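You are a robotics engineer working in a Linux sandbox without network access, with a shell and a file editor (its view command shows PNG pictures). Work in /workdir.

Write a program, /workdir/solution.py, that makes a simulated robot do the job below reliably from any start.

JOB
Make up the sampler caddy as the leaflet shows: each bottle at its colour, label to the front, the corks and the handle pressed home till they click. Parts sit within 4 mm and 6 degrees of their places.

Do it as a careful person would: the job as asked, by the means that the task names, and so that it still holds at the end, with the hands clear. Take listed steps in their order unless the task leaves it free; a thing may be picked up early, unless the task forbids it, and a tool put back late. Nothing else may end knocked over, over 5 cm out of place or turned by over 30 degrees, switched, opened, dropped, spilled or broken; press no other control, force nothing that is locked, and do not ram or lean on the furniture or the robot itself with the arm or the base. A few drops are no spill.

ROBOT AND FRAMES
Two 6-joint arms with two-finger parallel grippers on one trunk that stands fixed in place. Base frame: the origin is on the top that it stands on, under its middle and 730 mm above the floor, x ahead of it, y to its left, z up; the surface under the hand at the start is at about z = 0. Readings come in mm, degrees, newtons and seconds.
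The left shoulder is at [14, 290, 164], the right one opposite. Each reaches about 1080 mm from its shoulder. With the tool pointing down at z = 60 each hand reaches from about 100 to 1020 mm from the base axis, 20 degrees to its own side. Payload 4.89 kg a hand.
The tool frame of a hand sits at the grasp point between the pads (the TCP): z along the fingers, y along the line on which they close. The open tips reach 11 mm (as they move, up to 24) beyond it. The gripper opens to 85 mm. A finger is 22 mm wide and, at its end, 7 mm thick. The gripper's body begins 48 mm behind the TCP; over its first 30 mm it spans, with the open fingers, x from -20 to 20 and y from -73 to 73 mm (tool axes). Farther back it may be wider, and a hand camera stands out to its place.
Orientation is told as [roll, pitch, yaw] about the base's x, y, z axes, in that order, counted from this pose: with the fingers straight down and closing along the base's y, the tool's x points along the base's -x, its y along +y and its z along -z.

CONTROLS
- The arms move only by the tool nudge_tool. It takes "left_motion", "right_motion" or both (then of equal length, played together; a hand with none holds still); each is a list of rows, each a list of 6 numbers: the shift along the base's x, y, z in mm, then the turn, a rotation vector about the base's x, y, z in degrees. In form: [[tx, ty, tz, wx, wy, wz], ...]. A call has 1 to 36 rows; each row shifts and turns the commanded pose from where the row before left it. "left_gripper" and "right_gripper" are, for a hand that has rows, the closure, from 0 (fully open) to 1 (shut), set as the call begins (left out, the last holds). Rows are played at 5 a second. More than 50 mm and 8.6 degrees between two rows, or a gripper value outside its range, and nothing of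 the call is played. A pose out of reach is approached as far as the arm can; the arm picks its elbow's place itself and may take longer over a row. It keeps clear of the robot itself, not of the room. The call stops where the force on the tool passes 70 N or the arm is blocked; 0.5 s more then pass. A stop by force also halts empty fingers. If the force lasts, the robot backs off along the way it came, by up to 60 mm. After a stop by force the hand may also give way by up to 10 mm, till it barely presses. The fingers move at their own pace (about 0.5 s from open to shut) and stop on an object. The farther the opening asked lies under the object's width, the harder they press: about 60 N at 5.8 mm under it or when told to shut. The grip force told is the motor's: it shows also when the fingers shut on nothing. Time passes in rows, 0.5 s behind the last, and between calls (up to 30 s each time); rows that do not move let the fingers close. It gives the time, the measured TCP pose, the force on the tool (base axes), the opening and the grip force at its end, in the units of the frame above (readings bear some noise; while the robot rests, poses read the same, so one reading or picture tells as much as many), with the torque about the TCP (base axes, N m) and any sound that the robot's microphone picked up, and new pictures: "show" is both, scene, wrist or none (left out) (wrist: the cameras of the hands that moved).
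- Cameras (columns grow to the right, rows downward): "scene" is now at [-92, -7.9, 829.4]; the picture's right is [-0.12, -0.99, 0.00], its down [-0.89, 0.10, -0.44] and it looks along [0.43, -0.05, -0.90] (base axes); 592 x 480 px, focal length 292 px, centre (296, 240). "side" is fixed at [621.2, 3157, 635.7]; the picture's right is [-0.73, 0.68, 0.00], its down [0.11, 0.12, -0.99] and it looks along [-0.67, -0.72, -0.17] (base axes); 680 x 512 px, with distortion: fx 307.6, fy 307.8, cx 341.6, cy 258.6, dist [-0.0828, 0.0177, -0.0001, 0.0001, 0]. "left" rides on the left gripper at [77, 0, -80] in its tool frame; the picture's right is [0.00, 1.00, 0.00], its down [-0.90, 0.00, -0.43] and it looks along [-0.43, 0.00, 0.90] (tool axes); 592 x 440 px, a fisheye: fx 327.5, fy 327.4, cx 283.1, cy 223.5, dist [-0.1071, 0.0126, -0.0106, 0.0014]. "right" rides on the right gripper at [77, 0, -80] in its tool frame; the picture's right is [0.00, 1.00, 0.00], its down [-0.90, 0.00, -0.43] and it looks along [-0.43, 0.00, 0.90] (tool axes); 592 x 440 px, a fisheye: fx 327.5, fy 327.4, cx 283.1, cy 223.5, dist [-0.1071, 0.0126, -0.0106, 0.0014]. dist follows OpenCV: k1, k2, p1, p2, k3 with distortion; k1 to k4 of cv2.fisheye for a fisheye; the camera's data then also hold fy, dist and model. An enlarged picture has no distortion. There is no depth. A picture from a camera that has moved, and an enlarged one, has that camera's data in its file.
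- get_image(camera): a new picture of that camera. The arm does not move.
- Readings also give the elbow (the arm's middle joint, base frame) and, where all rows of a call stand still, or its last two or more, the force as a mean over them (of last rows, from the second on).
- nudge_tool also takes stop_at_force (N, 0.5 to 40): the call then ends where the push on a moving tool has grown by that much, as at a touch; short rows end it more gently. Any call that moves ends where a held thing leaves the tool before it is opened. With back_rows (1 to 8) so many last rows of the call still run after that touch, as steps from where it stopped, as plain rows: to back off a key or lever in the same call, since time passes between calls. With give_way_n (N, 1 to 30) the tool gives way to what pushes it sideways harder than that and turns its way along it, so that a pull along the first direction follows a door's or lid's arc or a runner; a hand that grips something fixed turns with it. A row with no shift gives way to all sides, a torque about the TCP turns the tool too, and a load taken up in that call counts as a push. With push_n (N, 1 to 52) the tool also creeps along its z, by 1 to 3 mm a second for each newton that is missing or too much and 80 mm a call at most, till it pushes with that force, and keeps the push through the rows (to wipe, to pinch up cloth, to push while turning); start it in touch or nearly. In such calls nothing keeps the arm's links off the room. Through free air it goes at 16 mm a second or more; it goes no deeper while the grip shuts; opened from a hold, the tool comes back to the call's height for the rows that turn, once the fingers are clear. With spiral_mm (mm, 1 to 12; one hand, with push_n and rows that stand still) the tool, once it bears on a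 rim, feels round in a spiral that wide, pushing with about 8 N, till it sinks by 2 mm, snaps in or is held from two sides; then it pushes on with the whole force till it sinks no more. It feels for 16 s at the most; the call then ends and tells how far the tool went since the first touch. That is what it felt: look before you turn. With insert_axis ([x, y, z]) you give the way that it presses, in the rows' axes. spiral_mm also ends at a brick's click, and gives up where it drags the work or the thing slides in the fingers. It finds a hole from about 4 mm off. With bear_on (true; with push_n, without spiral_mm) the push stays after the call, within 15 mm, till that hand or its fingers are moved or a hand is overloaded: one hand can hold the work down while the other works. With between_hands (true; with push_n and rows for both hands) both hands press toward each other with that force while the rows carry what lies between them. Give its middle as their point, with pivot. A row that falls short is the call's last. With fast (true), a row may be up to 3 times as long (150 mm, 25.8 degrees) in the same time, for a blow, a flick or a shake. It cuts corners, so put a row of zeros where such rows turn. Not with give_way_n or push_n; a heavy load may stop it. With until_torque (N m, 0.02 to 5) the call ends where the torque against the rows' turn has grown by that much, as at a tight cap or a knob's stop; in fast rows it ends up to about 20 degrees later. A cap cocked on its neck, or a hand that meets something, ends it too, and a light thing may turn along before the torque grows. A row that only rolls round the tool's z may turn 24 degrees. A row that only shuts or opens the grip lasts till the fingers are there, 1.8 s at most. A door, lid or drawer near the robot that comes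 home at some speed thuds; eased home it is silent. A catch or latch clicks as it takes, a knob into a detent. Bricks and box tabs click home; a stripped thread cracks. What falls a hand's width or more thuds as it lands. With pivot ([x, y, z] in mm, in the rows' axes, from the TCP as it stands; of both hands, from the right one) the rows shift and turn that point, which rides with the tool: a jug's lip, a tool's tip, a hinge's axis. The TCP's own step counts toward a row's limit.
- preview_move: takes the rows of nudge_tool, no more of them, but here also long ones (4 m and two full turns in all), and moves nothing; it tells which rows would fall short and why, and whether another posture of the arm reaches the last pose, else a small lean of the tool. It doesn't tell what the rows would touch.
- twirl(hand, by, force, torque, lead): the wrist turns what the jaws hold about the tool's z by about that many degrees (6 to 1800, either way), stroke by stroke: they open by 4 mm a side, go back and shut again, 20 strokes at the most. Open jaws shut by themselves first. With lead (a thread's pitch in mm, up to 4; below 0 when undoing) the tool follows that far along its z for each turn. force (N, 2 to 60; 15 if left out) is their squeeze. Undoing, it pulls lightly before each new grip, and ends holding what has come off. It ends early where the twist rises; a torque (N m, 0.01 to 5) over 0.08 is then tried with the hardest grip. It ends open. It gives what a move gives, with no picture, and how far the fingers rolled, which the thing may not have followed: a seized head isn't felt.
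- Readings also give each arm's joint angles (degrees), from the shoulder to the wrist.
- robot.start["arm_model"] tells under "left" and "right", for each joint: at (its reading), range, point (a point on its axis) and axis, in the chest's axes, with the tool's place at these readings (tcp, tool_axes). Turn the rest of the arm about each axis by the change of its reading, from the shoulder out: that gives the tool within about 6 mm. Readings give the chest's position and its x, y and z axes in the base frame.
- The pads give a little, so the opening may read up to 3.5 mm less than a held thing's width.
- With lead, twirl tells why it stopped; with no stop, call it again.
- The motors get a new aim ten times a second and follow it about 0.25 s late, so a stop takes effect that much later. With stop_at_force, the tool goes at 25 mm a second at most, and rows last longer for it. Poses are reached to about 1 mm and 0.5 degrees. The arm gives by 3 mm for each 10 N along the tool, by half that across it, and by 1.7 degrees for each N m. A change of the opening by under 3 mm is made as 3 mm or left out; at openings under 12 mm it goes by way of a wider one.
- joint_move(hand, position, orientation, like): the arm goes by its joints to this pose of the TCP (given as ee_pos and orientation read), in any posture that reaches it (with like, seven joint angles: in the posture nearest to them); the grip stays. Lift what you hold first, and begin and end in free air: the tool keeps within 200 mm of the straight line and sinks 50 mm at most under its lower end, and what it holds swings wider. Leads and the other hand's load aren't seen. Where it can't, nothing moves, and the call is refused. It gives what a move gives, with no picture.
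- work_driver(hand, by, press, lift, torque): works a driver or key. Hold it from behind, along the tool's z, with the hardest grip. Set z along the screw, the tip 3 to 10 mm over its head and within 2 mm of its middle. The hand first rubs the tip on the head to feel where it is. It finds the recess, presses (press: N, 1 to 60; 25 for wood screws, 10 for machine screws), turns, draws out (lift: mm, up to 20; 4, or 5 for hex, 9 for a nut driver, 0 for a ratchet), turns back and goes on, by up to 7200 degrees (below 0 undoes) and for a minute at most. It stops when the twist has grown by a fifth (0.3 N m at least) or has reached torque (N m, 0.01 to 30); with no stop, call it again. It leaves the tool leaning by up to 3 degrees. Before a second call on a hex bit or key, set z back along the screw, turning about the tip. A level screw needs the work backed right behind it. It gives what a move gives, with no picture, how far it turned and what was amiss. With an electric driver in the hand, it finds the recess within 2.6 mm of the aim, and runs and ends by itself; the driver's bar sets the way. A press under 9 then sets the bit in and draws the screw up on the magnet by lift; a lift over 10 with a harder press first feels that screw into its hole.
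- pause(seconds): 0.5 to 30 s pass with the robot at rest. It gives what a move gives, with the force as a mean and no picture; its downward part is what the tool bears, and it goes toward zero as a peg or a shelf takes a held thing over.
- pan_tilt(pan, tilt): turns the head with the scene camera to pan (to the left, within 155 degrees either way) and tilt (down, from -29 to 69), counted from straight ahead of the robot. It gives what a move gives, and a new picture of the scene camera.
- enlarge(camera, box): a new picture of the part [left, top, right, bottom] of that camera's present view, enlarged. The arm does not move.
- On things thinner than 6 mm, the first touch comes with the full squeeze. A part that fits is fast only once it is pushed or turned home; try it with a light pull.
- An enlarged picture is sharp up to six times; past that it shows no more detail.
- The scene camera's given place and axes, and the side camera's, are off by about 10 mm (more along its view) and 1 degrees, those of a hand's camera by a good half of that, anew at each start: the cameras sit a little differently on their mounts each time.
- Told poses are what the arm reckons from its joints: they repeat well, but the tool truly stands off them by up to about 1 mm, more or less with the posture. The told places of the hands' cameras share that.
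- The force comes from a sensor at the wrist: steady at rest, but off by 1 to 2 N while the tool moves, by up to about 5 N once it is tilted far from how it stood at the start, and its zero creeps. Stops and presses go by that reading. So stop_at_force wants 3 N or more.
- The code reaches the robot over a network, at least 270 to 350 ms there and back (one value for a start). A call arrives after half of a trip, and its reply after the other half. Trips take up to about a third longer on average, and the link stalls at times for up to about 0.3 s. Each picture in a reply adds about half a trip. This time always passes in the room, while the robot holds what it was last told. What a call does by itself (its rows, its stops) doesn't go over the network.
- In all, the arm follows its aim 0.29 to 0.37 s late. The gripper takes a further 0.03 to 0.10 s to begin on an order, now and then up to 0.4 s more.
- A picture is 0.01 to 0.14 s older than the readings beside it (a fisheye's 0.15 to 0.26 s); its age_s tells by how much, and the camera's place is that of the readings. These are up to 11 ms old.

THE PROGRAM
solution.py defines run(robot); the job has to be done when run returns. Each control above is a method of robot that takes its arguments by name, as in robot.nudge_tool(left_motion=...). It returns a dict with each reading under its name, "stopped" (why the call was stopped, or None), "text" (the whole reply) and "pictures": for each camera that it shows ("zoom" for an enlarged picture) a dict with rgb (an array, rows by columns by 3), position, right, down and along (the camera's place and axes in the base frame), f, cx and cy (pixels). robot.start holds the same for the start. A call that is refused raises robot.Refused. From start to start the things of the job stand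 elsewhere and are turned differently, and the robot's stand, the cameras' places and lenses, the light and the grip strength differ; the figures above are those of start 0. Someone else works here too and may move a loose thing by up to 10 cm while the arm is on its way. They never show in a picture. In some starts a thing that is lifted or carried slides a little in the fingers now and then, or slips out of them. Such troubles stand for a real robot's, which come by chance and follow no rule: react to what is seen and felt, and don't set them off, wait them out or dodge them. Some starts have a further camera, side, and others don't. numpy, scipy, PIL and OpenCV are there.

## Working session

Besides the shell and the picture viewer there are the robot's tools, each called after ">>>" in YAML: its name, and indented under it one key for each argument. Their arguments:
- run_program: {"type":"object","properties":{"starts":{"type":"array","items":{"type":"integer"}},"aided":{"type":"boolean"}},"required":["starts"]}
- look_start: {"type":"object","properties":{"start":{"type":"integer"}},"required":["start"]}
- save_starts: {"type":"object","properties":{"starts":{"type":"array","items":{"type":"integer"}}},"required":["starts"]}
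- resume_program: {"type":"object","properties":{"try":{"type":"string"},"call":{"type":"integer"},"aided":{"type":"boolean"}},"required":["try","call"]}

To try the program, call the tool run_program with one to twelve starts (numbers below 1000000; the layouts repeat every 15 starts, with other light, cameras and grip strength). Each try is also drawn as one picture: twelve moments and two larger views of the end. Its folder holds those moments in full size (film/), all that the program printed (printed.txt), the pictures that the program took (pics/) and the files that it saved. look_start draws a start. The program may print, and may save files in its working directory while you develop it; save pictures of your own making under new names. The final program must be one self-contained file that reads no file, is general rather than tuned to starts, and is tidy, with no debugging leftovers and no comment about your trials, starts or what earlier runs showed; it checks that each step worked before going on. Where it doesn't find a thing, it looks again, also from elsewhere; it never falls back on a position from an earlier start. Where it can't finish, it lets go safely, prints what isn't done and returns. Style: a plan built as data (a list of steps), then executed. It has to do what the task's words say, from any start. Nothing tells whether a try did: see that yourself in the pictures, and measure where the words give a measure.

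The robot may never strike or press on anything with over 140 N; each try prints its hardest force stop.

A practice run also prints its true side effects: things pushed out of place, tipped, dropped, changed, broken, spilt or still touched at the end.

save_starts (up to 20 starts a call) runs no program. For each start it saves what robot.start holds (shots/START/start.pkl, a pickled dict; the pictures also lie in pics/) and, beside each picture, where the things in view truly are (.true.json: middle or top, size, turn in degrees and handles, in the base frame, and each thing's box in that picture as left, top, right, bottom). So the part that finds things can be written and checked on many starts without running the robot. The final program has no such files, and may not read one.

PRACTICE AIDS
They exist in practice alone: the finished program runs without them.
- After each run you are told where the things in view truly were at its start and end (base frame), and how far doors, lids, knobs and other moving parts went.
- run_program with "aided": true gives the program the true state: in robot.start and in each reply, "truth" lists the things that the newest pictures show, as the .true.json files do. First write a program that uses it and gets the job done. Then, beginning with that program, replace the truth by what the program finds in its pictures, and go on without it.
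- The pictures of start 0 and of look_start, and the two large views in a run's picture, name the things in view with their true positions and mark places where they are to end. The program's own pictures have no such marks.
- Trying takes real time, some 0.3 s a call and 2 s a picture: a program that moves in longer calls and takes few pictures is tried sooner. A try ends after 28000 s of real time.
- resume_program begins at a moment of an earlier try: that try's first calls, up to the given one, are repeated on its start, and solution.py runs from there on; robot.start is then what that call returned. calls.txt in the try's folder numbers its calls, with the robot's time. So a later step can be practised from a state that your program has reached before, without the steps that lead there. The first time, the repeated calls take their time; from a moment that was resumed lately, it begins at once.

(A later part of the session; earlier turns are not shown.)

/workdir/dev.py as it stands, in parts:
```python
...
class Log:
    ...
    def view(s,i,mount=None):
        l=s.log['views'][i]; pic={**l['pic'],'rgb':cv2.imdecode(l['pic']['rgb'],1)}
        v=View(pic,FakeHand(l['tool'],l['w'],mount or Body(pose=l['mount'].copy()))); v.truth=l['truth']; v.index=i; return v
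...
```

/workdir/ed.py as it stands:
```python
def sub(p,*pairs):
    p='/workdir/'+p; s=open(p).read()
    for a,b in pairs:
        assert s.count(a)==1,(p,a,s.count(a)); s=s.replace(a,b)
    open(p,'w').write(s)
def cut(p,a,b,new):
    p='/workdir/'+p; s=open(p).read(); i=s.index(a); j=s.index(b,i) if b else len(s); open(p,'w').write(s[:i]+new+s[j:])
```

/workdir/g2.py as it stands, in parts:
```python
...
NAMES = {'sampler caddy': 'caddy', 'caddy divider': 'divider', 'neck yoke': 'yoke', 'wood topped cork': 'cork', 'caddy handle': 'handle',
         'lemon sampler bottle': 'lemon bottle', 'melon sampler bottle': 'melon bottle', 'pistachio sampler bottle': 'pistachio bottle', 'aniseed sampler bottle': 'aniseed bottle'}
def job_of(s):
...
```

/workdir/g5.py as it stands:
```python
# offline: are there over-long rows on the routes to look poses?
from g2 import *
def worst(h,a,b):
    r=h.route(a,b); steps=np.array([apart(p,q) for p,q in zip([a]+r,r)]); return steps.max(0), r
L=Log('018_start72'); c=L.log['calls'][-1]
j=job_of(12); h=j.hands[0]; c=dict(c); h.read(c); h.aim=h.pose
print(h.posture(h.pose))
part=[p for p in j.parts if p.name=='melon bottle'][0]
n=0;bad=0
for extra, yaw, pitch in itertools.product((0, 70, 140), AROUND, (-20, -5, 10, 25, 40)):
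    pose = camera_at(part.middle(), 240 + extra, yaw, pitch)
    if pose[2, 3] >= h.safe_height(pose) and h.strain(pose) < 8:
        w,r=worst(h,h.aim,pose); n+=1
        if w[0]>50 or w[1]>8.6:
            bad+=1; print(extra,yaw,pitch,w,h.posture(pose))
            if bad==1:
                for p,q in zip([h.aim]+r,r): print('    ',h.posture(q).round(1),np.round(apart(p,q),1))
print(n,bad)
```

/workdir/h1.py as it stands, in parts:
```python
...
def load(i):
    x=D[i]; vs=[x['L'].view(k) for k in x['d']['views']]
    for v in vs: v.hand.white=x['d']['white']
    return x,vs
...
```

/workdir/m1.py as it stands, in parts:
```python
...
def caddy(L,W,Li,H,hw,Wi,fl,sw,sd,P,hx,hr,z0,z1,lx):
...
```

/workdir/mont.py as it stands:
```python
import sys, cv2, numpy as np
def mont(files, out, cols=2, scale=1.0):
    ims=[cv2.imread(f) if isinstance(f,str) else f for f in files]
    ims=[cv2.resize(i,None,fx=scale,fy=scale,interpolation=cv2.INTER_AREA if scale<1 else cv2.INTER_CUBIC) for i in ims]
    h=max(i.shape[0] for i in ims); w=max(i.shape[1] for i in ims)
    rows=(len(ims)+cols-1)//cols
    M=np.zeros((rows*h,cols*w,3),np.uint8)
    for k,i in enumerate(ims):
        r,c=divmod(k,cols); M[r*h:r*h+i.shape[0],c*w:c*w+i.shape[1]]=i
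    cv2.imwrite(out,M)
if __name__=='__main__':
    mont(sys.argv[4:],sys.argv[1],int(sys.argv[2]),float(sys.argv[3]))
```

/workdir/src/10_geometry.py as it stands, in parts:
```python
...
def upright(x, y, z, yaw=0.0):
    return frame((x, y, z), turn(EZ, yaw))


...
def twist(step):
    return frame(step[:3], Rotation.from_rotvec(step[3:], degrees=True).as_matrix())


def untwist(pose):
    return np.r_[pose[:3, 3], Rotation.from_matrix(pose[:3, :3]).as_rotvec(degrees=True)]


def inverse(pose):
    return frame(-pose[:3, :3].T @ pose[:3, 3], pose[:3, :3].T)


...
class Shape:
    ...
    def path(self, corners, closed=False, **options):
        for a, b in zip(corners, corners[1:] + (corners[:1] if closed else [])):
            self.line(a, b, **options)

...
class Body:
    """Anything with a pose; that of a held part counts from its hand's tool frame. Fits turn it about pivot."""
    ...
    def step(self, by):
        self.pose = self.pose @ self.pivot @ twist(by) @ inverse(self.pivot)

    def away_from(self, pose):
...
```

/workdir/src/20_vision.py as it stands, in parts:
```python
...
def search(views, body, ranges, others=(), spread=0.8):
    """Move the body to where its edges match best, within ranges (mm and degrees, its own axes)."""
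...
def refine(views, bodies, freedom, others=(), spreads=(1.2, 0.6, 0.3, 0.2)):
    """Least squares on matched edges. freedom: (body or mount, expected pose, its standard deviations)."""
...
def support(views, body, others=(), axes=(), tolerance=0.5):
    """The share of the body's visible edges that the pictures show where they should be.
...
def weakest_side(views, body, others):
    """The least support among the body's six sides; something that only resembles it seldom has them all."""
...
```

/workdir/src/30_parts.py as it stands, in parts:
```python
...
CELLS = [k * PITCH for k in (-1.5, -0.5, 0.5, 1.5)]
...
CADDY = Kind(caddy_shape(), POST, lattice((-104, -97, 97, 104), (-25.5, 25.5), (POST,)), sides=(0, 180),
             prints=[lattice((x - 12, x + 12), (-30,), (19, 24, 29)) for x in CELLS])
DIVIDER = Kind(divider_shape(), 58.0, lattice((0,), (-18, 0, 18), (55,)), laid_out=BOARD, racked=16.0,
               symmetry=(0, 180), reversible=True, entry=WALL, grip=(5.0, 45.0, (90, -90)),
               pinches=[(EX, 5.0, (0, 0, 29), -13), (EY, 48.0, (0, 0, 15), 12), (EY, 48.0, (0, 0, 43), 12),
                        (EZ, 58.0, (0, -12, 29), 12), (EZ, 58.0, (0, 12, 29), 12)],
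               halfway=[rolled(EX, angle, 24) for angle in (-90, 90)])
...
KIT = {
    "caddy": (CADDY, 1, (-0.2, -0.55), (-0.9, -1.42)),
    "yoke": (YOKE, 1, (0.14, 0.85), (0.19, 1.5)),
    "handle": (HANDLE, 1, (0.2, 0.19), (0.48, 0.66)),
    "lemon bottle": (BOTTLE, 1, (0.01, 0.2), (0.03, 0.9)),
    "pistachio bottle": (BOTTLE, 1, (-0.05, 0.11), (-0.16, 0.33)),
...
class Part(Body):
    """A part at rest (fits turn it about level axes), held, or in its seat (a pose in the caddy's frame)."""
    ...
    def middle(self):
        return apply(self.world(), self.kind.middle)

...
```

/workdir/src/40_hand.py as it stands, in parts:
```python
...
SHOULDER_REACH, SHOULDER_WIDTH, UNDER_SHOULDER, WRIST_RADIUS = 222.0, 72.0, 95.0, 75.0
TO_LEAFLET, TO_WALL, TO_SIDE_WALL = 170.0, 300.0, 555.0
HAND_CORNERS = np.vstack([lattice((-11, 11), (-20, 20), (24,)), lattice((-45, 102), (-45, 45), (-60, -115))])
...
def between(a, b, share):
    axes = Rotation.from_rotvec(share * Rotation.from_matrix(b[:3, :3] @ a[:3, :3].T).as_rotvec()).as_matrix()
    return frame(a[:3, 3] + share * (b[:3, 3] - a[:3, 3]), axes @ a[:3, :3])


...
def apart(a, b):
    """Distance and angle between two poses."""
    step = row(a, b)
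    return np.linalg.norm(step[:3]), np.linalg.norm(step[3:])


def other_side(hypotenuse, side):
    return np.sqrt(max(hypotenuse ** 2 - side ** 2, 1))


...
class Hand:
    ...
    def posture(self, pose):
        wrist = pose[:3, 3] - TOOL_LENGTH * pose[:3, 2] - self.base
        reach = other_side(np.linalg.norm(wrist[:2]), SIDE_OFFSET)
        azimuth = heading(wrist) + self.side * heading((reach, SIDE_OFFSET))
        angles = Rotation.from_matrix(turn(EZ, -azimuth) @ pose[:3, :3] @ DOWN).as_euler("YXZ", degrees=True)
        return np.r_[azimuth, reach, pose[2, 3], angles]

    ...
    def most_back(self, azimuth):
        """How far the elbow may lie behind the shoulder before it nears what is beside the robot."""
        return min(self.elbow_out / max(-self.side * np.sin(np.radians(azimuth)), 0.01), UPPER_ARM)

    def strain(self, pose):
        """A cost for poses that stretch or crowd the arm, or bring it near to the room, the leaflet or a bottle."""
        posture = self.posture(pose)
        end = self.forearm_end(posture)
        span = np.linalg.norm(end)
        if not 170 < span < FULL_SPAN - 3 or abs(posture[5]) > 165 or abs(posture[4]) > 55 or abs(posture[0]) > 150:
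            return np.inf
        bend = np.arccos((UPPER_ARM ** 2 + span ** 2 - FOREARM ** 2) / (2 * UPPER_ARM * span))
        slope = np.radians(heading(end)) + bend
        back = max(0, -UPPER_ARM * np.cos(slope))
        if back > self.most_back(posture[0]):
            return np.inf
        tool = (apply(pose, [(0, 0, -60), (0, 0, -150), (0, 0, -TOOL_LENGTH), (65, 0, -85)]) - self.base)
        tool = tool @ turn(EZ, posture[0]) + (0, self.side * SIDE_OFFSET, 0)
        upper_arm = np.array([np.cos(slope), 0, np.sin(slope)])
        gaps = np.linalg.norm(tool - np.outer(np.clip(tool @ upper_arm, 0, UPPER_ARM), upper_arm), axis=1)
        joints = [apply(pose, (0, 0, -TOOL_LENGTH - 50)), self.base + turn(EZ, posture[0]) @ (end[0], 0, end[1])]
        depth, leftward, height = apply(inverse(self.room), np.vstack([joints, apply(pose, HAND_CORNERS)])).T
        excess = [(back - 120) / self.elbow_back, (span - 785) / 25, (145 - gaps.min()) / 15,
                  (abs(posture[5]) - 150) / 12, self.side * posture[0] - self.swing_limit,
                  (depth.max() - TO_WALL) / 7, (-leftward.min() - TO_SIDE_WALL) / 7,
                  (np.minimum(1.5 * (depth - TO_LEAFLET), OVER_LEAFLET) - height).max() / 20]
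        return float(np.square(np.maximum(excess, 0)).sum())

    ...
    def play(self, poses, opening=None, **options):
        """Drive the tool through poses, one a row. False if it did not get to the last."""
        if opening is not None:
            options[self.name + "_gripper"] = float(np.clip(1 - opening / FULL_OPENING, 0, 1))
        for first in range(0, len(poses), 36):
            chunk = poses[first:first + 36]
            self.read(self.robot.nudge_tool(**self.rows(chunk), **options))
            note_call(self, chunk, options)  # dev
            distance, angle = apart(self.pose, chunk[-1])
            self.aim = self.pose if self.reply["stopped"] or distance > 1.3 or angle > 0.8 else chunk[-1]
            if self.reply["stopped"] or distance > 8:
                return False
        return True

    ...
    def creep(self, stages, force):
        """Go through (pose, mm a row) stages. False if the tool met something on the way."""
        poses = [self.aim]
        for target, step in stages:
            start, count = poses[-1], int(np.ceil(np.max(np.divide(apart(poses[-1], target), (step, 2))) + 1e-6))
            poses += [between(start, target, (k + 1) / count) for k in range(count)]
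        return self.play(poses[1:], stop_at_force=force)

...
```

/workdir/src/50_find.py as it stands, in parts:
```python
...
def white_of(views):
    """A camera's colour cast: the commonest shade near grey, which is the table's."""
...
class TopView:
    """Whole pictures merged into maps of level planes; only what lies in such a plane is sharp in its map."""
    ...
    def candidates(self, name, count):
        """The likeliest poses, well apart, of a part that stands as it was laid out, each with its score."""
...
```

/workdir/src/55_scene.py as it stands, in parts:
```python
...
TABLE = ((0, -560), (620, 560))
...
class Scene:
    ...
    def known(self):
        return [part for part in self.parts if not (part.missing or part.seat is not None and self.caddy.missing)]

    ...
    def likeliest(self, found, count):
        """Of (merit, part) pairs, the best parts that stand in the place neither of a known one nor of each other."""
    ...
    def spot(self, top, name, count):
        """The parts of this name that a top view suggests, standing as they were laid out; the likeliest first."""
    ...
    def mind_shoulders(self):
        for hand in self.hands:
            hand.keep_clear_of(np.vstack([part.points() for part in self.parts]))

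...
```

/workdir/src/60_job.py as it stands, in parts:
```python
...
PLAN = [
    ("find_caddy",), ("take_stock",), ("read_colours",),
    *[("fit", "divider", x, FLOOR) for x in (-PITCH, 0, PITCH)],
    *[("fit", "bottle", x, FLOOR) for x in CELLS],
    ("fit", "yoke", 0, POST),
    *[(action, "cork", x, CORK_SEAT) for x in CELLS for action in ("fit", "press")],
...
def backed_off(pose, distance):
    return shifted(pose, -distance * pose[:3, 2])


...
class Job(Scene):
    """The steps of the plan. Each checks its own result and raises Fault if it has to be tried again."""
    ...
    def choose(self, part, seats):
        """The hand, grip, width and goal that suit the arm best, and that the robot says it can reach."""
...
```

```bash
cd /workdir && cat src/20_vision.py; grep -n "" runs/018_start84/calls.txt | tail -32 | cut -c1-150
```

```text
# ---------------------------------------------------------------- pictures and model fitting

CAMERA_LEAN, GRAIN = 25.46, (0.008, 0.04)
CAMERA = frame((77.0, 0.0, -80.0), turn(EY, -CAMERA_LEAN) @ turn(EZ, 90))


def fingertip(opening):
    """How far the finger tips reach beyond the TCP at this opening."""
    return float(np.interp(opening, [0, 20, 30, 42, 55, 70, 85], [24.0, 23.8, 23.0, 21.6, 19.4, 15.8, 11.0]))


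def gripper_shape(opening):
    shape, tip = Shape(1), fingertip(opening)
    for side in (-1, 1):
        inner = side * opening / 2
        shape.solid((-11.5, inner, tip - 38), (11.5, inner + side * 8, tip))
        shape.solid((-9, inner + side * 7, tip - 45), (9, inner + side * 15, tip - 8))
        shape.solid((-18, inner + side * 2, -70), (18, inner + side * 31, tip - 34))
    shape.solid((-20, -40, -110), (20, 40, -48))
    return shape


class Lens:
    """Maps between pixels and the camera's frame, for the fisheye and for enlarged pictures."""

    def __init__(self, picture):
        self.size = np.array(picture["rgb"].shape[1::-1])
        self.focal = np.array([picture["f"], picture.get("fy", picture["f"])])
        self.centre = np.array([picture["cx"], picture["cy"]])
        self.fisheye = picture["dist"] if picture.get("model") == "fisheye" else None

    def bend(self, angle):
        return angle * np.polyval(np.r_[self.fisheye[::-1], 1], angle ** 2)

    def pixels(self, points):
        if self.fisheye is None:
            return points[..., :2] / np.maximum(points[..., 2:], 1.0) * self.focal + self.centre
        radius = np.linalg.norm(points[..., :2], axis=-1, keepdims=True) + 1e-9
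        angle = np.minimum(np.arctan2(radius, points[..., 2:]), 1.4)
        return points[..., :2] / radius * self.bend(angle) * self.focal + self.centre

    def inside(self, pixels, border=3):
        good = ((pixels > border) & (pixels < self.size - 1 - border)).all(-1)
        if self.fisheye is not None:
            good &= np.linalg.norm(pixels - self.centre, axis=-1) < 300
        return good


class Sight:
    """What a hand's camera sees from a pose of the tool. slack takes up the arm's own error in that posture."""

    def __init__(self, hand, tool, lens):
        self.hand, self.mount, self.slack = hand, hand.mount, Body()
        self.tool, self.lens, self.gripper = tool, lens, gripper_shape(hand.opening)

    def camera(self):
        return self.tool @ CAMERA @ self.slack.pose @ self.mount.pose

    def place(self, body):
        """The body's pose in the camera's frame."""
        return inverse(self.camera() if body.hand is None else CAMERA @ self.mount.pose) @ body.pose

    def clear(self, points, others=(), own=None):
        """Which points (camera frame) are in the picture and hidden by nothing."""
        mount = CAMERA @ self.mount.pose
        good = self.lens.inside(self.lens.pixels(points)) & (points[:, 2] > 20)
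        good &= ~self.gripper.hides(mount[:3, 3], apply(mount, points), 0.5)
        for other in others:
            if other is not own:
                back = inverse(self.place(other))
                good[good] = ~other.shape.hides(back[:3, 3], apply(back, points[good]), other.shape.fringe)
        return good

    def visible(self, body, others):
        """The body's edge points, and which of them can be seen."""
        shape, place = body.shape, self.place(body)
        eye = inverse(place)[:3, 3]
        points = shape.outline(eye)
        seen = ~shape.hides(eye, points) & (points[:, 2] >= body.sunk) & self.clear(apply(place, points), others, body)
        seen &= ~shape.facing.any(1) | ((unit(eye - points) * shape.facing).sum(1) > 0.12) & (not body.blank)
        return points, seen & (np.linalg.norm(np.cross(unit(eye - points), unit(shape.spans)), axis=1) > 0.15)


class View(Sight):
    """A picture that a hand's camera has taken."""

    def __init__(self, picture, hand):
        super().__init__(hand, hand.pose, Lens(picture))
        self.rgb = picture["rgb"]
        self.log = cv2.GaussianBlur(np.log(self.rgb.astype(np.float32) + 25), (0, 0), 0.7)

    def sample(self, image, pixels):
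        flat = pixels.reshape(-1, pixels.shape[-2], 2).astype(np.float32)
        values = cv2.remap(image, flat[..., 0], flat[..., 1], cv2.INTER_LINEAR, borderMode=cv2.BORDER_REPLICATE)
        return values.reshape(pixels.shape[:-1] + image.shape[2:])


class Edges:
    """The visible edges of one body in one view, with the picture's contrast across each of them."""

    def __init__(self, view, body, others, reach):
        self.view, self.body = view, body
        shape, place = body.shape, view.place(body)
        points, seen = view.visible(body, others)
        self.index, self.points = np.flatnonzero(seen), points[seen]
        self.count = len(self.index)
        if not self.count:
            return
        local = apply(place, self.points)
        self.pixels = view.lens.pixels(local)
        span = view.lens.pixels(apply(place, self.points + shape.spans[seen])) - self.pixels
        self.normals = unit(span[:, ::-1] * [1, -1])
        slope = [((view.lens.pixels(local + 0.1 * e) - self.pixels) * self.normals).sum(1) * 10 for e in np.eye(3)]
        self.slope, self.local = np.column_stack(slope), local
        self.scale = np.linalg.norm(self.slope, axis=1)
        self.reach = int(np.clip(np.ceil(reach * np.median(self.scale)), 4, 110))
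        across = np.arange(-self.reach - 1, self.reach + 2)
        grid = (self.pixels[:, None, None] + np.linspace(-1, 1, 7)[None, :, None, None] * span[:, None, None]
                + across[None, None, :, None] * self.normals[:, None, None])
        profile = view.sample(view.log, grid).mean(1)
        self.contrast = np.linalg.norm(profile[:, 2:] - profile[:, :-2], axis=2) / 2
        self.find_peaks()

    def find_peaks(self):
        left, middle, right = self.contrast[:, :-2], self.contrast[:, 1:-1], self.contrast[:, 2:]
        floor = np.clip(2.2 * np.percentile(self.contrast, 30), *GRAIN)
        peak = (middle >= left) & (middle > right) & (middle > floor)
        fine = 0.5 * (left - right) / np.minimum(left - 2 * middle + right, -1e-9)
        self.offsets = np.arange(1 - self.reach, self.reach) + np.clip(fine, -0.5, 0.5)
        self.strength = np.where(peak, middle / (middle + 3 * floor), 0)

    def jacobian(self, block):
        """Pixels across each edge for each mm and degree of a block's pose; None if they don't follow it."""
        view = self.view
        if block is self.body:
            slope = self.slope @ (view.place(block) @ block.pivot)[:3, :3]
            return np.c_[slope, np.radians(np.cross(apply(inverse(block.pivot), self.points), slope))]
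        if block is view.mount or (block is view.slack and self.body.hand is None):
            return -np.c_[self.slope, np.radians(np.cross(self.local, self.slope))]
        return None

    def match(self, expected, spread):
        """Each edge's likeliest place near the expected offset, and how far it is to be trusted."""
        sigma = np.maximum(spread * self.scale, 0.7)[:, None]
        weights = self.strength * np.exp(-0.5 * ((self.offsets - expected[:, None]) / sigma) ** 2)
        rows, best = np.arange(self.count), weights.argmax(1)
        return self.offsets[rows, best], weights[rows, best]

    def shown(self, tolerance, faint=0.0, clear=0.4):
        """From 0 to 1, how clearly the picture has each edge within tolerance (mm) of its place."""
        near = np.abs(self.offsets) < np.maximum(tolerance * self.scale, 1.0)[:, None]
        return np.interp((self.strength * near).max(1), (faint, clear), (0, 1))

    def score_table(self, spread):
        sigma = max(spread * np.median(self.scale), 0.8)
        table, width = np.zeros_like(self.strength), int(2.5 * sigma)
        padded = np.pad(self.strength, ((0, 0), (width, width)))
        for k in range(2 * width + 1):
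            table = np.maximum(table, padded[:, k:k + table.shape[1]] * np.exp(-0.5 * ((k - width) / sigma) ** 2))
        return np.pad(table, ((0, 0), (1, 1)))


def edges_of(views, bodies, others, reach):
    found = [Edges(view, body, list(bodies) + list(others), reach) for view in views for body in bodies]
    return [edges for edges in found if edges.count]


def search(views, body, ranges, others=(), spread=0.8):
    """Move the body to where its edges match best, within ranges (mm and degrees, its own axes)."""
    ranges = np.array(ranges, float)
    lever = np.abs(apply(inverse(body.pivot), body.shape.points)).max()
    found = edges_of(views, [body], others, ranges[:3].max() * 1.2 + np.radians(ranges[3:].max()) * lever + 2)
    if not found:
        return
    random, best = np.random.default_rng(0), np.zeros((1, 6))
    for share, width, count in ((1, 2, 6000), (0.25, 1.4, 3000), (0.08, 1, 2000)):
        steps = best[random.integers(len(best), size=count)] + random.uniform(-1, 1, (count, 6)) * ranges * share
        steps = np.clip(np.vstack([best, steps]), -ranges, ranges)
        scores = np.zeros(len(steps))
        for edges in found:
            table = edges.score_table(spread * width)
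            column = np.rint(steps @ edges.jacobian(body).T).astype(int) + edges.reach
            scores += table[np.arange(edges.count), np.clip(column, 0, 2 * edges.reach)].sum(1)
        best = steps[np.argsort(-scores)[:20]]
    body.step(best[0])


def refine(views, bodies, freedom, others=(), spreads=(1.2, 0.6, 0.3, 0.2)):
    """Least squares on matched edges. freedom: (body or mount, expected pose, its standard deviations)."""
    prior = np.concatenate([1 / np.square(sigma) for _, _, sigma in freedom])
    for spread in spreads:
        found = edges_of(views, bodies, others, 3 * spread + 1)
        slopes = []
        for edges in found:
            parts = [edges.jacobian(block) for block, _, _ in freedom]
            slopes.append(np.hstack([np.zeros((edges.count, 6)) if part is None else part for part in parts]))
        away = np.concatenate([block.away_from(expected) for block, expected, _ in freedom])
        step = np.zeros(len(prior))
        for _ in range(6):
            normal, pull = np.diag(prior), -prior * away
            for edges, slope in zip(found, slopes):
                offsets, weights = edges.match(slope @ step, spread)
                weights = weights / (0.6 ** 2 + (0.25 * edges.scale) ** 2)
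                normal += slope.T @ (slope * weights[:, None])
                pull += slope.T @ (weights * offsets)
            step = np.linalg.solve(normal, pull)
        for k, (block, _, _) in enumerate(freedom):
            block.step(step[6 * k:6 * k + 6])


def support(views, body, others=(), axes=(), tolerance=0.5):
    """The share of the body's visible edges that the pictures show where they should be.

    With axes (0 to 5: shifts, then turns), it is the least share among the edges that pin down each of them.
    """
    hits, weights = [np.zeros(1)], [np.full((1, len(axes) + 1), 1e-6)]
    for edges in edges_of(views, [body], others, 4):
        hits.append(edges.shown(tolerance))
        weights.append(np.c_[np.ones(edges.count), edges.jacobian(body)[:, list(axes)] ** 2])
    hits, weights = np.concatenate(hits), np.vstack(weights)
    return float((hits @ weights / weights.sum(0)).min() * min(len(hits) / 8, 1))


def weakest_side(views, body, others):
    """The least support among the body's six sides; something that only resembles it seldom has them all."""
    found = edges_of(views, [body], others, 4)
    if not found:
        return 0.0
    points = np.vstack([edges.points for edges in found])
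    hits = np.concatenate([edges.shown(0.7, 0.27, 0.48) for edges in found])
    outward = (2 * points - points.max(0) - points.min(0)) / (np.ptp(points, axis=0) + 1e-6)
    sides = np.square(np.maximum(np.c_[outward, -outward], 0))
    return float(((hits @ sides + 0.3) / (sides.sum(0) + 1)).min())
746:746 1812.8 s nudge_tool
747:747 1815.9 s nudge_tool
748:748 1816.3 s get_image
749:749 1816.8 s enlarge
750:750 1817.9 s preview_move
751:751 1821.2 s nudge_tool
752:752 1821.6 s get_image
753:753 1822.1 s enlarge
754:754 1825.2 s nudge_tool
755:755 1827.8 s nudge_tool
756:756 1828.1 s get_image
757:757 1828.7 s enlarge
758:758 1831.2 s nudge_tool
759:759 1834.3 s nudge_tool
760:760 1834.6 s get_image
761:761 1835.1 s enlarge
762:762 1836.3 s preview_move
763:763 1839.7 s nudge_tool
764:764 1840.0 s get_image
765:765 1840.5 s enlarge
766:766 1843.6 s nudge_tool
767:767 1846.1 s nudge_tool
768:768 1846.5 s get_image
769:769 1847.0 s enlarge
770:770 1849.5 s nudge_tool
771:771 1852.7 s nudge_tool
772:772 1853.0 s get_image
773:773 1853.5 s enlarge
774:774 1854.7 s preview_move
775:775 1858.7 s nudge_tool
776:776 1859.0 s get_image
777:777 1859.6 s enlarge
```

```bash
cd /workdir && cat > solution.py <<'EOF'
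import numpy as np
def run(robot):
    def show(tag, r): print(tag, r['clock'], r['left_ee_pos'], r['left_orientation'], r['left_wrist_force'], r['left_moment'], r['stopped'], r.get('heard'))
    show('start', robot.pause(seconds=0.5))
    robot.get_image(camera='left')
    show('spiral', robot.nudge_tool(left_motion=[[0]*6]*4, push_n=8, insert_axis=[0,0,-1], spiral_mm=2.5))
    r = robot.get_image(camera='left')
    t = r['truth']; t = t if isinstance(t, list) else t.get('things', sum([v if isinstance(v, list) else v.get('things', []) for v in t.values() if isinstance(v, (list, dict))], []))
    print([(x['name'], x['centre'], x['yaw'], x.get('tilt')) for x in t if 'handle' in x['name'] or x['name']=='sampler caddy'])
EOF
```

```text
(no output)
```

>>> resume_program:
  try: "018_start84"
  call: 747
  aided: true

```text
start 84: the program ran to its end; ended at 1836 s after 4 calls; force stops 0; side effects: sa handle is still touched; picture: runs/019_start84/film.png
truly, at the start (base frame, mm): sampler caddy middle [324.0, -28.0, 56.0], turned -179.0 degrees; caddy divider middle [301.0, -268.0, 37.0], turned -82.0 degrees; caddy divider middle [309.0, -328.0, 37.0], turned -82.0 degrees; caddy divider middle [318.0, -387.0, 37.0], turned -82.0 degrees; lemon sampler bottle middle [294.0, 222.0, 76.0], turned -72.0 degrees; melon sampler bottle middle [254.0, 359.0, 76.0], turned -80.0 degrees; pistachio sampler bottle middle [296.0, 159.0, 76.0], turned 157.0 degrees; aniseed sampler bottle middle [274.0, 291.0, 76.0], turned -76.0 degrees; neck yoke middle [392.0, -316.0, 19.0], turned -82.0 degrees; wood topped cork middle [193.0, 194.0, 23.0], turned -74.0 degrees; wood topped cork middle [155.0, 325.0, 23.0], turned -74.0 degrees; wood topped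 cork middle [212.0, 129.0, 23.0], turned -74.0 degrees; wood topped cork middle [174.0, 260.0, 23.0], turned -74.0 degrees; caddy handle middle [473.0, -305.0, 61.0], turned -82.0 degrees; sampler leaflet middle [573.0, 6.0, 133.0], turned -76.0 degrees; lemon print tea towel middle [468.0, 382.0, 18.0], its own corners [[554.0, 420.0, 1.0], [408.0, 483.0, 1.0], [440.0, 232.0, 1.0], [607.0, 399.0, 1.0]], 31% lying open
truly, at the end (base frame, mm): sampler caddy middle [346.0, -1.0, 56.0], turned -177.0 degrees; caddy divider middle [393.0, 2.0, 37.0], turned 2.0 degrees; lemon sampler bottle middle [417.0, 3.0, 76.0], turned -178.0 degrees; melon sampler bottle middle [369.0, 1.0, 76.0], turned -178.0 degrees; pistachio sampler bottle middle [323.0, -1.0, 76.0], turned -177.0 degrees; aniseed sampler bottle middle [276.0, -4.0, 76.0], turned -177.0 degrees; neck yoke middle [345.0, -1.0, 115.0], turned 3.0 degrees; wood topped cork middle [276.0, -4.0, 143.0], turned 6.0 degrees; wood topped cork middle [323.0, -1.0, 143.0], turned -21.0 degrees; caddy handle middle [345.0, -1.0, 153.0], turned 2.0 degrees; sampler leaflet middle [573.0, 6.0, 133.0], turned -76.0 degrees; bottle board middle [241.0, 244.0, 12.0], turned -74.0 degrees; yoke board middle [384.0, -317.0, 14.0], turned -82.0 degrees; lemon print tea towel middle [468.0, 382.0, 18.0], its own corners [[554.0, 420.0, 1.0], [408.0, 483.0, 1.0], [440.0, 232.0, 1.0], [607.0, 399.0, 1.0]], 31% lying open
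start 1817.3 [345.1, -1.9, 213.9] [1.5, 0.8, 3.0] [0.2, -0.2, -0.8] [-0.02, 0.04, 0.06] None None
spiral 1835.7 [344.9, -1.4, 206.2] [0.8, 0.2, 2.1] [6.9, 1.1, 7.8] [-0.05, -0.22, 0.18] None None
[('sampler caddy', [346.0, -1.0, 56.0], -177.0, 0), ('caddy handle', [345.0, -1.0, 153.0], 2.0, 1)]
```

```bash
cd /workdir && cp -r src old/src_v6b && python3 - <<'EOF'
from ed import *
sub('src/10_geometry.py',
("        self.pose = self.pose @ self.pivot @ twist(by) @ inverse(self.pivot)\n",
 "        self.pose = twist(untwist(self.pose @ self.pivot @ twist(by) @ inverse(self.pivot)))\n"))
sub('src/40_hand.py',
('''def other_side(''','''def in_steps(start, end, step, angle):
    """Evenly spaced poses up to end, no farther apart than step (mm) and angle."""
    count = int(np.max(np.divide(apart(start, end), (step, angle)))) + 1
    return [between(start, end, (k + 1) / count) for k in range(count)]


def other_side('''),
('''            start, count = poses[-1], int(np.ceil(np.max(np.divide(apart(poses[-1], target), (step, 2))) + 1e-6))
            poses += [between(start, target, (k + 1) / count) for k in range(count)]
''','''            poses += in_steps(poses[-1], target, step, 2)
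'''),
('''        for first in range(0, len(poses), 36):
''','''        poses = [pose for a, b in zip([self.aim] + poses, poses) for pose in in_steps(a, b, *LONGEST_ROW)]
        for first in range(0, len(poses), 36):
'''),
('''TO_LEAFLET, TO_WALL,''','''LONGEST_ROW, LEAST_REACH = (49.5, 8.5), 50.0
TO_LEAFLET, TO_WALL,'''),
('''        if back > self.most_back(posture[0]):
''','''        if back > self.most_back(posture[0]) or posture[1] < LEAST_REACH:
'''))
EOF
cat > g6.py <<'EOF'
# offline: least reach among the chosen picks
from g2 import *
import builtins
for s in range(15):
    j=job_of(s)
    if j is None: continue
    P=builtins.print; builtins.print=lambda *a:None; out=[]
    B=dict(zip(CELLS,['lemon bottle','melon bottle','pistachio bottle','aniseed bottle']))
    for st in PLAN:
        if st[0]!='fit': continue
        n=B[st[2]] if st[1]=='bottle' else st[1]; c=[p for p in j.parts if p.name==n and p.seat is None]
        if not c: continue
        part=c[0]; slot=upright(st[2],0,st[3])
        try:
            h,g,_,goal=j.choose(part,[j.caddy.pose@slot@upright(0,0,0,sp) for sp in part.kind.symmetry]); out.append('%s %.0f'%(n[:3],min(h.posture(part.pose@g)[1],h.posture(backed_off(part.pose@g,55))[1]))); part.pose=goal; part.seat=slot; j.mind_shoulders()
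        except Fault: out.append(n+' FAIL')
    builtins.print=P; print(s,' '.join(out))
EOF
time python3 g6.py; python3 g5.py | tail -3
```

```text
0 div 755 div 814 div 872 lem 375 mel 296 pis 428 ani 330 yok 840 cor 295 cor 267 cor 355 cor 310 han 801
1 div 682 div 741 div 800 lem 378 mel 277 pis 350 ani 278 yok 767 cor 283 cor 267 cor 264 cor 242 han 801
2 div 748 div 806 div 864 lem 371 mel 292 pis 447 ani 342 yok 836 cor 291 cor 262 cor 352 cor 290 han 800
3 div 742 div 802 div 863 lem 334 mel 282 pis 336 ani 312 yok 813 cor 284 cor 241 cor 286 cor 263 han 833
4 div 689 div 747 div 803 lem 339 mel 305 pis 376 ani 314 yok 778 cor 282 cor 262 cor 284 cor 276 han 816
5 div 644 div 700 div 757 lem 335 mel 350 pis 365 ani 340 yok 738 cor 288 cor 293 cor 257 cor 291 han 781
6 div 741 div 802 div 863 lem 312 mel 738 pis 324 ani 233 yok 805 cor 243 cor 256 cor 318 cor 241 han 817
7 div 730 div 790 div 850 lem 276 mel 280 pis 339 ani 347 yok 808 cor 273 cor 207 cor 272 cor 263 han 835
8 div 740 div 801 div 861 lem 321 mel 272 pis 342 ani 247 yok 805 cor 286 cor 253 cor 316 cor 238 han 819
9 div 716 div 777 div 836 lem 335 mel 273 pis 325 ani 307 yok 796 cor 282 cor 237 cor 300 cor 272 han 823
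10 div 759 div 817 div 864 lem 344 mel 351 pis 393 ani 306 yok 840 cor 256 cor 242 cor 315 cor 268 han 794
11 div 679 div 738 div 799 lem 294 mel 284 pis 312 ani 346 yok 758 cor 261 cor 214 cor 251 cor 253 han 786
12 div 654 div 715 div 775 lem 312 mel 309 pis 291 ani 320 yok 730 cor 267 cor 229 cor 279 cor 212 han 754
13 div 658 div 718 div 777 lem 325 mel 274 pis 304 ani 332 yok 741 cor 238 cor 242 cor 293 cor 226 han 772
14 div 710 div 768 div 827 lem 329 mel 342 pis 390 ani 292 yok 794 cor 293 cor 228 cor 295 cor 263 han 827
[ -4.83 386.72 519.6    0.4   -0.2    0.03]
104 0
real	1m41.123s
user	1m41.158s
sys	0m0.068s
```

```bash
cd /workdir && cat > m1.py <<'EOF'
# offline: take_stock's divider candidates in a logged run
from dev import *
from g2 import NAMES
note_fit=lambda *a:None
def job_from(run):
    L=Log(run); s=int(run.split('start')[1])%15
    class R: start=pickle.load(open(f'shots/{s}/start.pkl','rb'))
    j=Job(R); f=next(f for f in L.fits if f['name']=='caddy'); n=f['view']
    mount=Body(pose=L.log['views'][n]['mount'].copy())
    views=[L.view(i,mount) for i in range(max(0,n-11),n)]
    w=white_of(views[-4:])
    for v in views: v.hand.white=w
    j.caddy=Part('caddy',f['pose']); j.parts=[j.caddy]; j.overview=views; j.hand=j.hands[0]; j.L=L; j.mount=mount; j.white=w
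    j.truth={}
    for v in views:
        for t in v.truth: j.truth[(t['name'],tuple(t['centre']))]=t
    return j
def err(j,p): return min([np.linalg.norm(p.middle()-t['centre']) for t in j.truth.values() if NAMES[t['name']]==p.name],default=999)
if __name__=='__main__':
    j=job_from(sys.argv[1]); top=TopView([v for v in j.overview if v.lens.fisheye is not None],*TABLE); print(len(top.views))
    for n,(k,c,*_) in KIT.items():
        if k not in (CADDY,DIVIDER): j.parts+=j.spot(top,n,c)
    for score,pose in top.candidates('divider',30):
        part=Part('divider',pose); e0=err(j,part); spin=5
        search(top.views, part, [3, 3, 0, 0, 0, spin], j.known(), 1.0)
        refine(top.views, [part], [(part, part.pose, [2, 2, 0.3, 0.05, 0.05, spin])], j.known(), (1.2, 0.7))
        print('%.3f'%score,part.middle(),'%.0f %.0f'%(e0,err(j,part)),'%.2f %.2f'%(support(top.views, part, j.known(), (0, 1), 1.0),weakest_side(top.views,part,j.known())))
EOF
time python3 m1.py 018_start84
```

```text
8
   spot yoke 0.486 [ 392.06 -315.05   18.39] [ 1.   15.49] 
   spot handle 0.344 [ 473.93 -302.79   59.71] [1.   7.46] 
   spot lemon bottle 0.135 [292.19 221.06  75.31] [1.   7.81] 
   spot pistachio bottle 0.143 [292.97 158.05  75.45] [1.   7.95] 
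   spot aniseed bottle 0.163 [271.39 290.19  74.98] [1.   7.48] 
   spot melon bottle 0.138 [251.25 359.08  75.22] [1.   7.72] 
   spot cork 0.339 [190.61 193.48  22.73] [1.   9.23] 
   spot cork 0.318 [210.05 128.72  22.7 ] [1.  9.2] 
   spot cork 0.298 [170.76 259.09  22.52] [1.   9.02] 
   spot cork 0.211 [152.97 324.22  22.48] [1.   8.98] 
0.507 [ 310.15 -326.65   36.68] 1 2 0.44 0.33
0.431 [ 319.1  -385.99   36.61] 1 2 0.49 0.31
0.411 [ 302.83 -266.95   36.93] 1 2 0.37 0.31
0.389 [ 41.06 539.39  37.03] 845 848 0.00 0.02
0.366 [ 82.32 485.69  36.95] 786 785 0.33 0.10
0.351 [389.02 531.54  36.98] 807 804 0.42 0.13
0.339 [ 90.72 471.82  36.94] 767 769 0.36 0.24
0.326 [ 68.78 502.9   37.03] 802 805 0.32 0.12
0.320 [551.66 -92.14  37.04] 309 306 0.34 0.41
0.318 [ 62.17 507.76  36.98] 815 812 0.13 0.04
0.318 [ 49.21 529.18  37.01] 834 836 0.07 0.08
0.313 [342.34 520.83  36.97] 793 790 0.24 0.02
0.310 [164.72 533.53  37.03] 815 813 0.12 0.09
0.302 [ 477.62 -290.86   37.04] 168 173 0.23 0.08
0.299 [ 395.74 -211.68   37.12] 113 110 0.22 0.12
0.299 [ 478.91 -383.95   36.99] 167 161 0.33 0.07
0.298 [ 310.67 -265.8    36.99] 11 10 0.20 0.19
0.297 [373.96 528.75  36.89] 803 800 0.24 0.05
0.296 [ 487.22 -401.94   36.95] 168 170 0.30 0.23
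0.292 [185.23 284.8   36.8 ] 565 565 0.33 0.32
0.289 [149.85 490.02  36.98] 776 773 0.13 0.02
0.288 [ 324.27 -238.33   37.04] 39 38 0.23 0.09
0.287 [ 322.31 -324.7    36.9 ] 12 14 0.29 0.21
0.287 [114.24 481.94  36.9 ] 777 773 0.29 0.02
0.286 [ 334.2  -298.08   36.83] 40 39 0.31 0.19
0.285 [ 397.59 -224.38   37.12] 107 106 0.18 0.16
0.285 [ 341.83 -218.74   37.01] 64 64 0.23 0.06
0.283 [ 547.1  -130.85   37.22] 282 282 0.31 0.17
0.281 [ 347.9  -303.83   36.97] 48 46 0.18 0.16
0.280 [ 341.83 -266.63   37.05] 46 41 0.28 0.16
real	0m13.347s
user	0m22.380s
sys	0m0.681s
```

```bash
cd /workdir && cat > m2.py <<'EOF'
from m1 import *
import builtins
P=builtins.print; data={}
for d in sorted(glob.glob('runs/01[678]_*')):
    run=os.path.basename(d)
    try: j=job_from(run)
    except Exception as e: P(run,e); continue
    builtins.print=lambda *a:None
    top=TopView([v for v in j.overview if v.lens.fisheye is not None],*TABLE)
    for n,(k,c,*_) in KIT.items():
        if k is CADDY: continue
        rows=[]
        for score,pose in top.candidates(n,4*c+4):
            part=Part(n,pose); spin = 160 / np.abs(part.shape.points - part.kind.middle).max()
            search(top.views, part, [3, 3, 0, 0, 0, spin], j.known(), 1.0)
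            refine(top.views, [part], [(part, part.pose, [2, 2, 0.3, 0.05, 0.05, spin])], j.known(), (1.2, 0.7))
            rows.append((score,support(top.views, part, j.known(), (0, 1), 1.0),support(top.views, part, j.known(), (), 1.0),weakest_side(top.views,part,j.known()),err(j,part),*part.middle()[:2],part))
        j.parts+=j.likeliest([(r[0]*r[1],r[-1]) for r in rows],c)
        data[run,n]=np.array([r[:-1] for r in rows])
    builtins.print=P
pickle.dump(data,open('tmp/m2.pkl','wb'))
EOF
time python3 m2.py; cat > m3.py <<'EOF'
import pickle, numpy as np
D=pickle.load(open('tmp/m2.pkl','rb'))
for kind in ('divider','cork','bottle','yoke','handle'):
  for name,f in dict(now=lambda r:r[:,0]*r[:,1], sq=lambda r:(r[:,0]**2*r[:,1])**(2/3), raw=lambda r:r[:,0]**2, plain=lambda r:r[:,0]*r[:,2], cube=lambda r:(r[:,0]**3*r[:,1])**.5, weak=lambda r:r[:,0]*r[:,3]).items():
    out=[]
    for (run,n),r in D.items():
        if n.split()[-1]!=kind: continue
        c=dict(divider=3,cork=4).get(kind,1); m=f(r); good=np.sort(m[r[:,4]<6])[::-1]; bad=m[r[:,4]>20]
        out.append((good[c-1] if len(good)>=c else 0)/max(bad.max(initial=0),1e-3))
    print(kind,name,np.sort(out)[:7].round(2))
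EOF
python3 m3.py
```

```text
divider now [0.99 1.14 1.25 1.34 1.49 1.95 2.01]
divider sq [1.15 1.23 1.24 1.33 1.52 1.77 1.86]
divider raw [1.05 1.1  1.12 1.2  1.22 1.34 1.41]
divider plain [1.19 1.22 1.28 1.47 1.47 1.99 2.07]
divider cube [1.2  1.22 1.25 1.29 1.62 1.68 1.78]
divider weak [1.13 1.23 1.48 1.54 1.76 1.94 1.94]
cork now [1.28 3.71 5.59 5.72 5.89 6.76 7.3 ]
cork sq [1.33 3.7  5.75 7.38 8.23 9.12 9.44]
cork raw [ 1.43  2.28  6.1   7.52  8.79 13.2  13.33]
cork plain [1.37 3.44 5.76 5.95 6.4  6.78 7.61]
cork cube [ 1.36  3.28  5.84  7.71  8.05 10.52 11.95]
cork weak [3.71 5.57 6.52 7.2  7.88 8.45 9.49]
bottle now [2.12 2.37 2.49 2.6  2.68 2.71 2.88]
bottle sq [1.82 2.28 2.42 2.8  2.82 2.87 3.05]
bottle raw [1.35 2.1  2.11 3.   3.   3.1  3.28]
bottle plain [1.92 2.18 2.45 2.72 2.77 2.84 2.98]
bottle cube [1.69 2.23 2.34 2.85 2.97 3.01 3.12]
bottle weak [1.8  2.19 2.29 2.42 2.86 3.11 3.18]
yoke now [0.   2.11 2.27 2.56 2.6  2.61 2.63]
yoke sq [0.   2.33 2.44 2.65 2.65 2.67 2.7 ]
yoke raw [0.   2.55 2.58 2.65 2.67 2.68 2.69]
yoke plain [0.   2.11 2.15 2.2  2.24 2.29 2.29]
yoke cube [0.   2.45 2.53 2.67 2.67 2.68 2.71]
yoke weak [0.   4.58 4.92 6.11 6.6  6.65 6.67]
handle now [4.26 4.57 4.65 4.88 5.52 5.63 6.94]
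handle sq [3.75 3.94 3.95 4.02 4.75 4.77 6.43]
handle raw [2.21 2.85 2.92 3.43 3.5  3.58 4.2 ]
handle plain [3.45 3.5  3.71 3.77 3.84 4.49 5.71]
handle cube [3.28 3.64 3.65 3.91 4.39 4.4  5.78]
handle weak [5.36 5.42 5.76 6.02 6.38 7.43 8.87]
real	5m39.797s
user	9m28.367s
sys	0m13.619s
```

```bash
cd /workdir && cat > m4.py <<'EOF'
import pickle, numpy as np
np.set_printoptions(precision=2,suppress=True,linewidth=170)
D=pickle.load(open('tmp/m2.pkl','rb'))
for (run,n),r in D.items():
    if n=='yoke' and r[:,4].min()>6: print(run,r[:3])
for kind in ('divider','cork','bottle','yoke','handle'):
  for name,f in dict(now=lambda r:r[:,0]*r[:,1], plain=lambda r:r[:,0]*r[:,2], weak=lambda r:r[:,0]*r[:,3], mix=lambda r:r[:,0]*(r[:,3]+r[:,2])/2).items():
    out=[];ab=[]
    for (run,n),r in D.items():
        if n.split()[-1]!=kind: continue
        c=dict(divider=3,cork=4).get(kind,1); m=f(r)
        if c>1: m=m*np.where(np.linalg.norm(r[:,5:7]-r[m.argmax(),5:7],axis=1)>230,.6,1)
        good=np.sort(m[r[:,4]<6])[::-1]; bad=m[r[:,4]>20]
        out.append((good[c-1] if len(good)>=c else 0)/max(bad.max(initial=0),1e-3)); ab.append(good[c-1] if len(good)>=c else 0)
    print(kind,name,np.sort(out)[:7].round(2),np.sort(ab)[:4].round(3))
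EOF
python3 m4.py
```

```text
016_start57 [[   0.1     0.18    0.37    0.29    9.09  387.31 -255.98]
 [   0.1     0.21    0.28    0.17   20.2   372.27 -232.19]]
divider now [1.5  1.71 1.9  2.2  2.23 2.48 2.48] [0.15 0.17 0.19 0.2 ]
divider plain [1.99 2.01 2.02 2.13 2.18 2.45 2.67] [0.2  0.21 0.24 0.25]
divider weak [1.74 1.87 1.88 1.89 2.05 2.31 2.32] [0.1  0.11 0.13 0.13]
divider mix [2.08 2.12 2.15 2.19 2.23 2.24 2.61] [0.15 0.17 0.18 0.19]
cork now [ 2.14  4.72  9.31  9.54  9.82 10.29 10.42] [0.17 0.21 0.26 0.27]
cork plain [ 2.29  3.97  7.85  8.48  9.6   9.91 10.67] [0.18 0.24 0.28 0.32]
cork weak [ 6.19  9.29 10.86 12.   13.13 14.08 15.82] [0.15 0.2  0.24 0.25]
cork mix [ 3.21  6.87 10.33 11.29 11.59 11.64 12.9 ] [0.16 0.22 0.26 0.29]
bottle now [2.12 2.37 2.49 2.6  2.68 2.71 2.88] [0.1  0.11 0.11 0.11]
bottle plain [1.92 2.18 2.45 2.72 2.77 2.84 2.98] [0.12 0.12 0.12 0.12]
bottle weak [1.8  2.19 2.29 2.42 2.86 3.11 3.18] [0.03 0.04 0.04 0.04]
bottle mix [2.39 2.63 2.86 2.88 3.03 3.08 3.19] [0.08 0.08 0.09 0.09]
yoke now [0.   2.11 2.27 2.56 2.6  2.61 2.63] [0.   0.44 0.49 0.5 ]
yoke plain [0.   2.11 2.15 2.2  2.24 2.29 2.29] [0.   0.44 0.49 0.55]
yoke weak [0.   4.58 4.92 6.11 6.6  6.65 6.67] [0.   0.26 0.33 0.44]
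yoke mix [0.   2.86 2.87 3.3  3.37 3.45 3.48] [0.   0.35 0.41 0.5 ]
handle now [4.26 4.57 4.65 4.88 5.52 5.63 6.94] [0.27 0.28 0.3  0.32]
handle plain [3.45 3.5  3.71 3.77 3.84 4.49 5.71] [0.27 0.32 0.32 0.34]
handle weak [5.36 5.42 5.76 6.02 6.38 7.43 8.87] [0.2  0.26 0.28 0.29]
handle mix [4.13 4.27 4.37 4.49 4.78 5.18 6.96] [0.23 0.29 0.31 0.32]
```

```bash
cd /workdir && cat k5.py; echo ------; cat k6.py; ls *.py; grep -n "yoke" runs/016_start57/full.txt | head -8 | cut -c1-160; grep -c "inspect" runs/01[678]*/full.txt | grep -v ':0'
```

```text
# dataset of inspect fits: features after per-view slack refinement
from dev import *
from g2 import NAMES
rows=[]
for r in sorted(glob.glob('runs/01[567]_*')):
    L=Log(r[5:])
    for k,f in enumerate(L.fits):
        if f['tag']!='inspect' or f['name']=='caddy': continue
        _,c,o=L.fit(k); c.pose=f['pose'].copy(); c.blank=bool(c.kind.sides); vs=[L.view(f['view']-i) for i in range(3)]
        T=[t for v in vs for t in v.truth if NAMES[t['name']]==c.name]
        d=min([np.linalg.norm(c.middle()-t['centre']) for t in T],default=999)
        if d>100 and k%3: continue
        def feats():
            E=edges_of(vs,[c],o,4)
            if not E: return None
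            st=np.concatenate([(e.strength*(np.abs(e.offsets)<np.maximum(0.7*e.scale,1)[:,None])).max(1) for e in E])
            return np.vstack([e.points for e in E]),st
        a=feats(); spin=120/c.kind.lever
        refine(vs,[c],[(c,c.pose,[2,2,2,spin,spin,spin])]+[(v.slack,np.eye(4),[.7,.7,.3,.03,.03,.03]) for v in vs],o,(1.5,1,.6,.3))
        d2=min([np.linalg.norm(c.middle()-t['centre']) for t in T],default=999)
        for v in vs: v.hand.white=white_of([L.view(i) for i in range(3)]) if not hasattr(L,'w') else L.w; L.w=v.hand.white
        rows.append(dict(run=r[5:],view=f['view'],name=c.name,d=d,d2=d2,a=a,b=feats(),tint=np.mean([tint_shown(v,c,o) for v in vs])))
pickle.dump(rows,open('tmp/insp.pkl','wb')); print(len(rows))
------
import pickle,numpy as np
np.set_printoptions(precision=2,suppress=True,linewidth=170)
R=[r for r in pickle.load(open('tmp/insp.pkl','rb')) if r['a'] is not None and r['b'] is not None]
def ws(points,hits):
    outward=(2*points-points.max(0)-points.min(0))/(np.ptp(points,axis=0)+1e-6); sides=np.square(np.maximum(np.c_[outward,-outward],0))
    return ((hits@sides+.3)/(sides.sum(0)+1)).min()
for kind in ('divider','bottle','cork'):
  T=[r for r in R if kind in r['name'] and r['d']<4]; F=[r for r in R if kind in r['name'] and r['d']>8]; print(kind,len(T),len(F))
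  for key,lo,hi in (('a',0,.4),('b',0,.4),('b',.25,.45),('b',.3,.55),('b',.4,.6)):
    q=lambda r:ws(r[key][0],np.clip((r[key][1]-lo)/(hi-lo),0,1))
    print(' ',key,lo,hi,np.sort([q(r) for r in T])[:7],np.median([q(r) for r in T]).round(2),np.sort([q(r) for r in F])[-7:])
  print('  tint',np.sort([r['tint'] for r in T])[:7],np.percentile([r['tint'] for r in F] or [0],[25,50,75]),'err',np.mean([r['d'] for r in T]),np.mean([r['d2'] for r in T]))
build.py
c1.py
c2.py
c3.py
dev.py
devhooks.py
dr.py
e1.py
e2.py
e3.py
ed.py
f1.py
f2.py
f3.py
f4.py
f5.py
g1.py
g2.py
g3.py
g4.py
g5.py
g6.py
h1.py
h2.py
h3.py
h4.py
h5.py
h6.py
h7.py
k1.py
k2.py
k3.py
k4.py
k5.py
k6.py
kit.py
l1.py
m1.py
m10.py
m11.py
m12.py
m2.py
m3.py
m4.py
m5.py
m6.py
m7.py
m8.py
m9.py
mont.py
plot.py
solution.py
sv.py
t.py
t1.py
t2.py
t3.py
x_drop.py
x_fumble.py
x_quiet.py
127:   spot yoke 0.114 [ 385.   -247.06   19.1 ] [ 1.  16.2] vs truth [-1.   -0.06  0.1 ]
128:   spot yoke 0.044 [ 380.16 -224.22   19.02] [ 1.   16.12] vs truth [-5.84 22.78  0.02]
129:   spot yoke 0.128 [ 384.87 -247.09   19.13] [ 1.   16.23] vs truth [-1.13 -0.09  0.13]
130:   spot yoke 0.032 [ 365.93 -272.39   20.02] [ 0.   20.02] vs truth [-20.07 -25.39   1.02]
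131:   spot yoke 0.031 [ 379.6  -225.23   32.01] [ 0.98 29.17] vs truth [-6.4  21.77 13.01]
132:   spot yoke 0.677 [ 385.56 -246.57   19.23] [ 1.   16.33] vs truth [-0.44  0.43  0.23]
133:  [514] v53 inspect yoke q=0.97 [ 385.56 -246.57   16.33]  vs truth [-0.44  0.43  0.23] yaw -0.7 tilt 0
134:choose yoke 0.23 left 42.0 lean 0 0 [344.31 -10.99 112.08]
runs/016_start57/full.txt:1
runs/016_start62/full.txt:23
runs/017_start46/full.txt:49
runs/017_start48/full.txt:44
runs/017_start49/full.txt:71
runs/017_start51/full.txt:34
runs/017_start53/full.txt:7
runs/017_start56/full.txt:9
runs/018_start77/full.txt:3
runs/018_start84/full.txt:21
```

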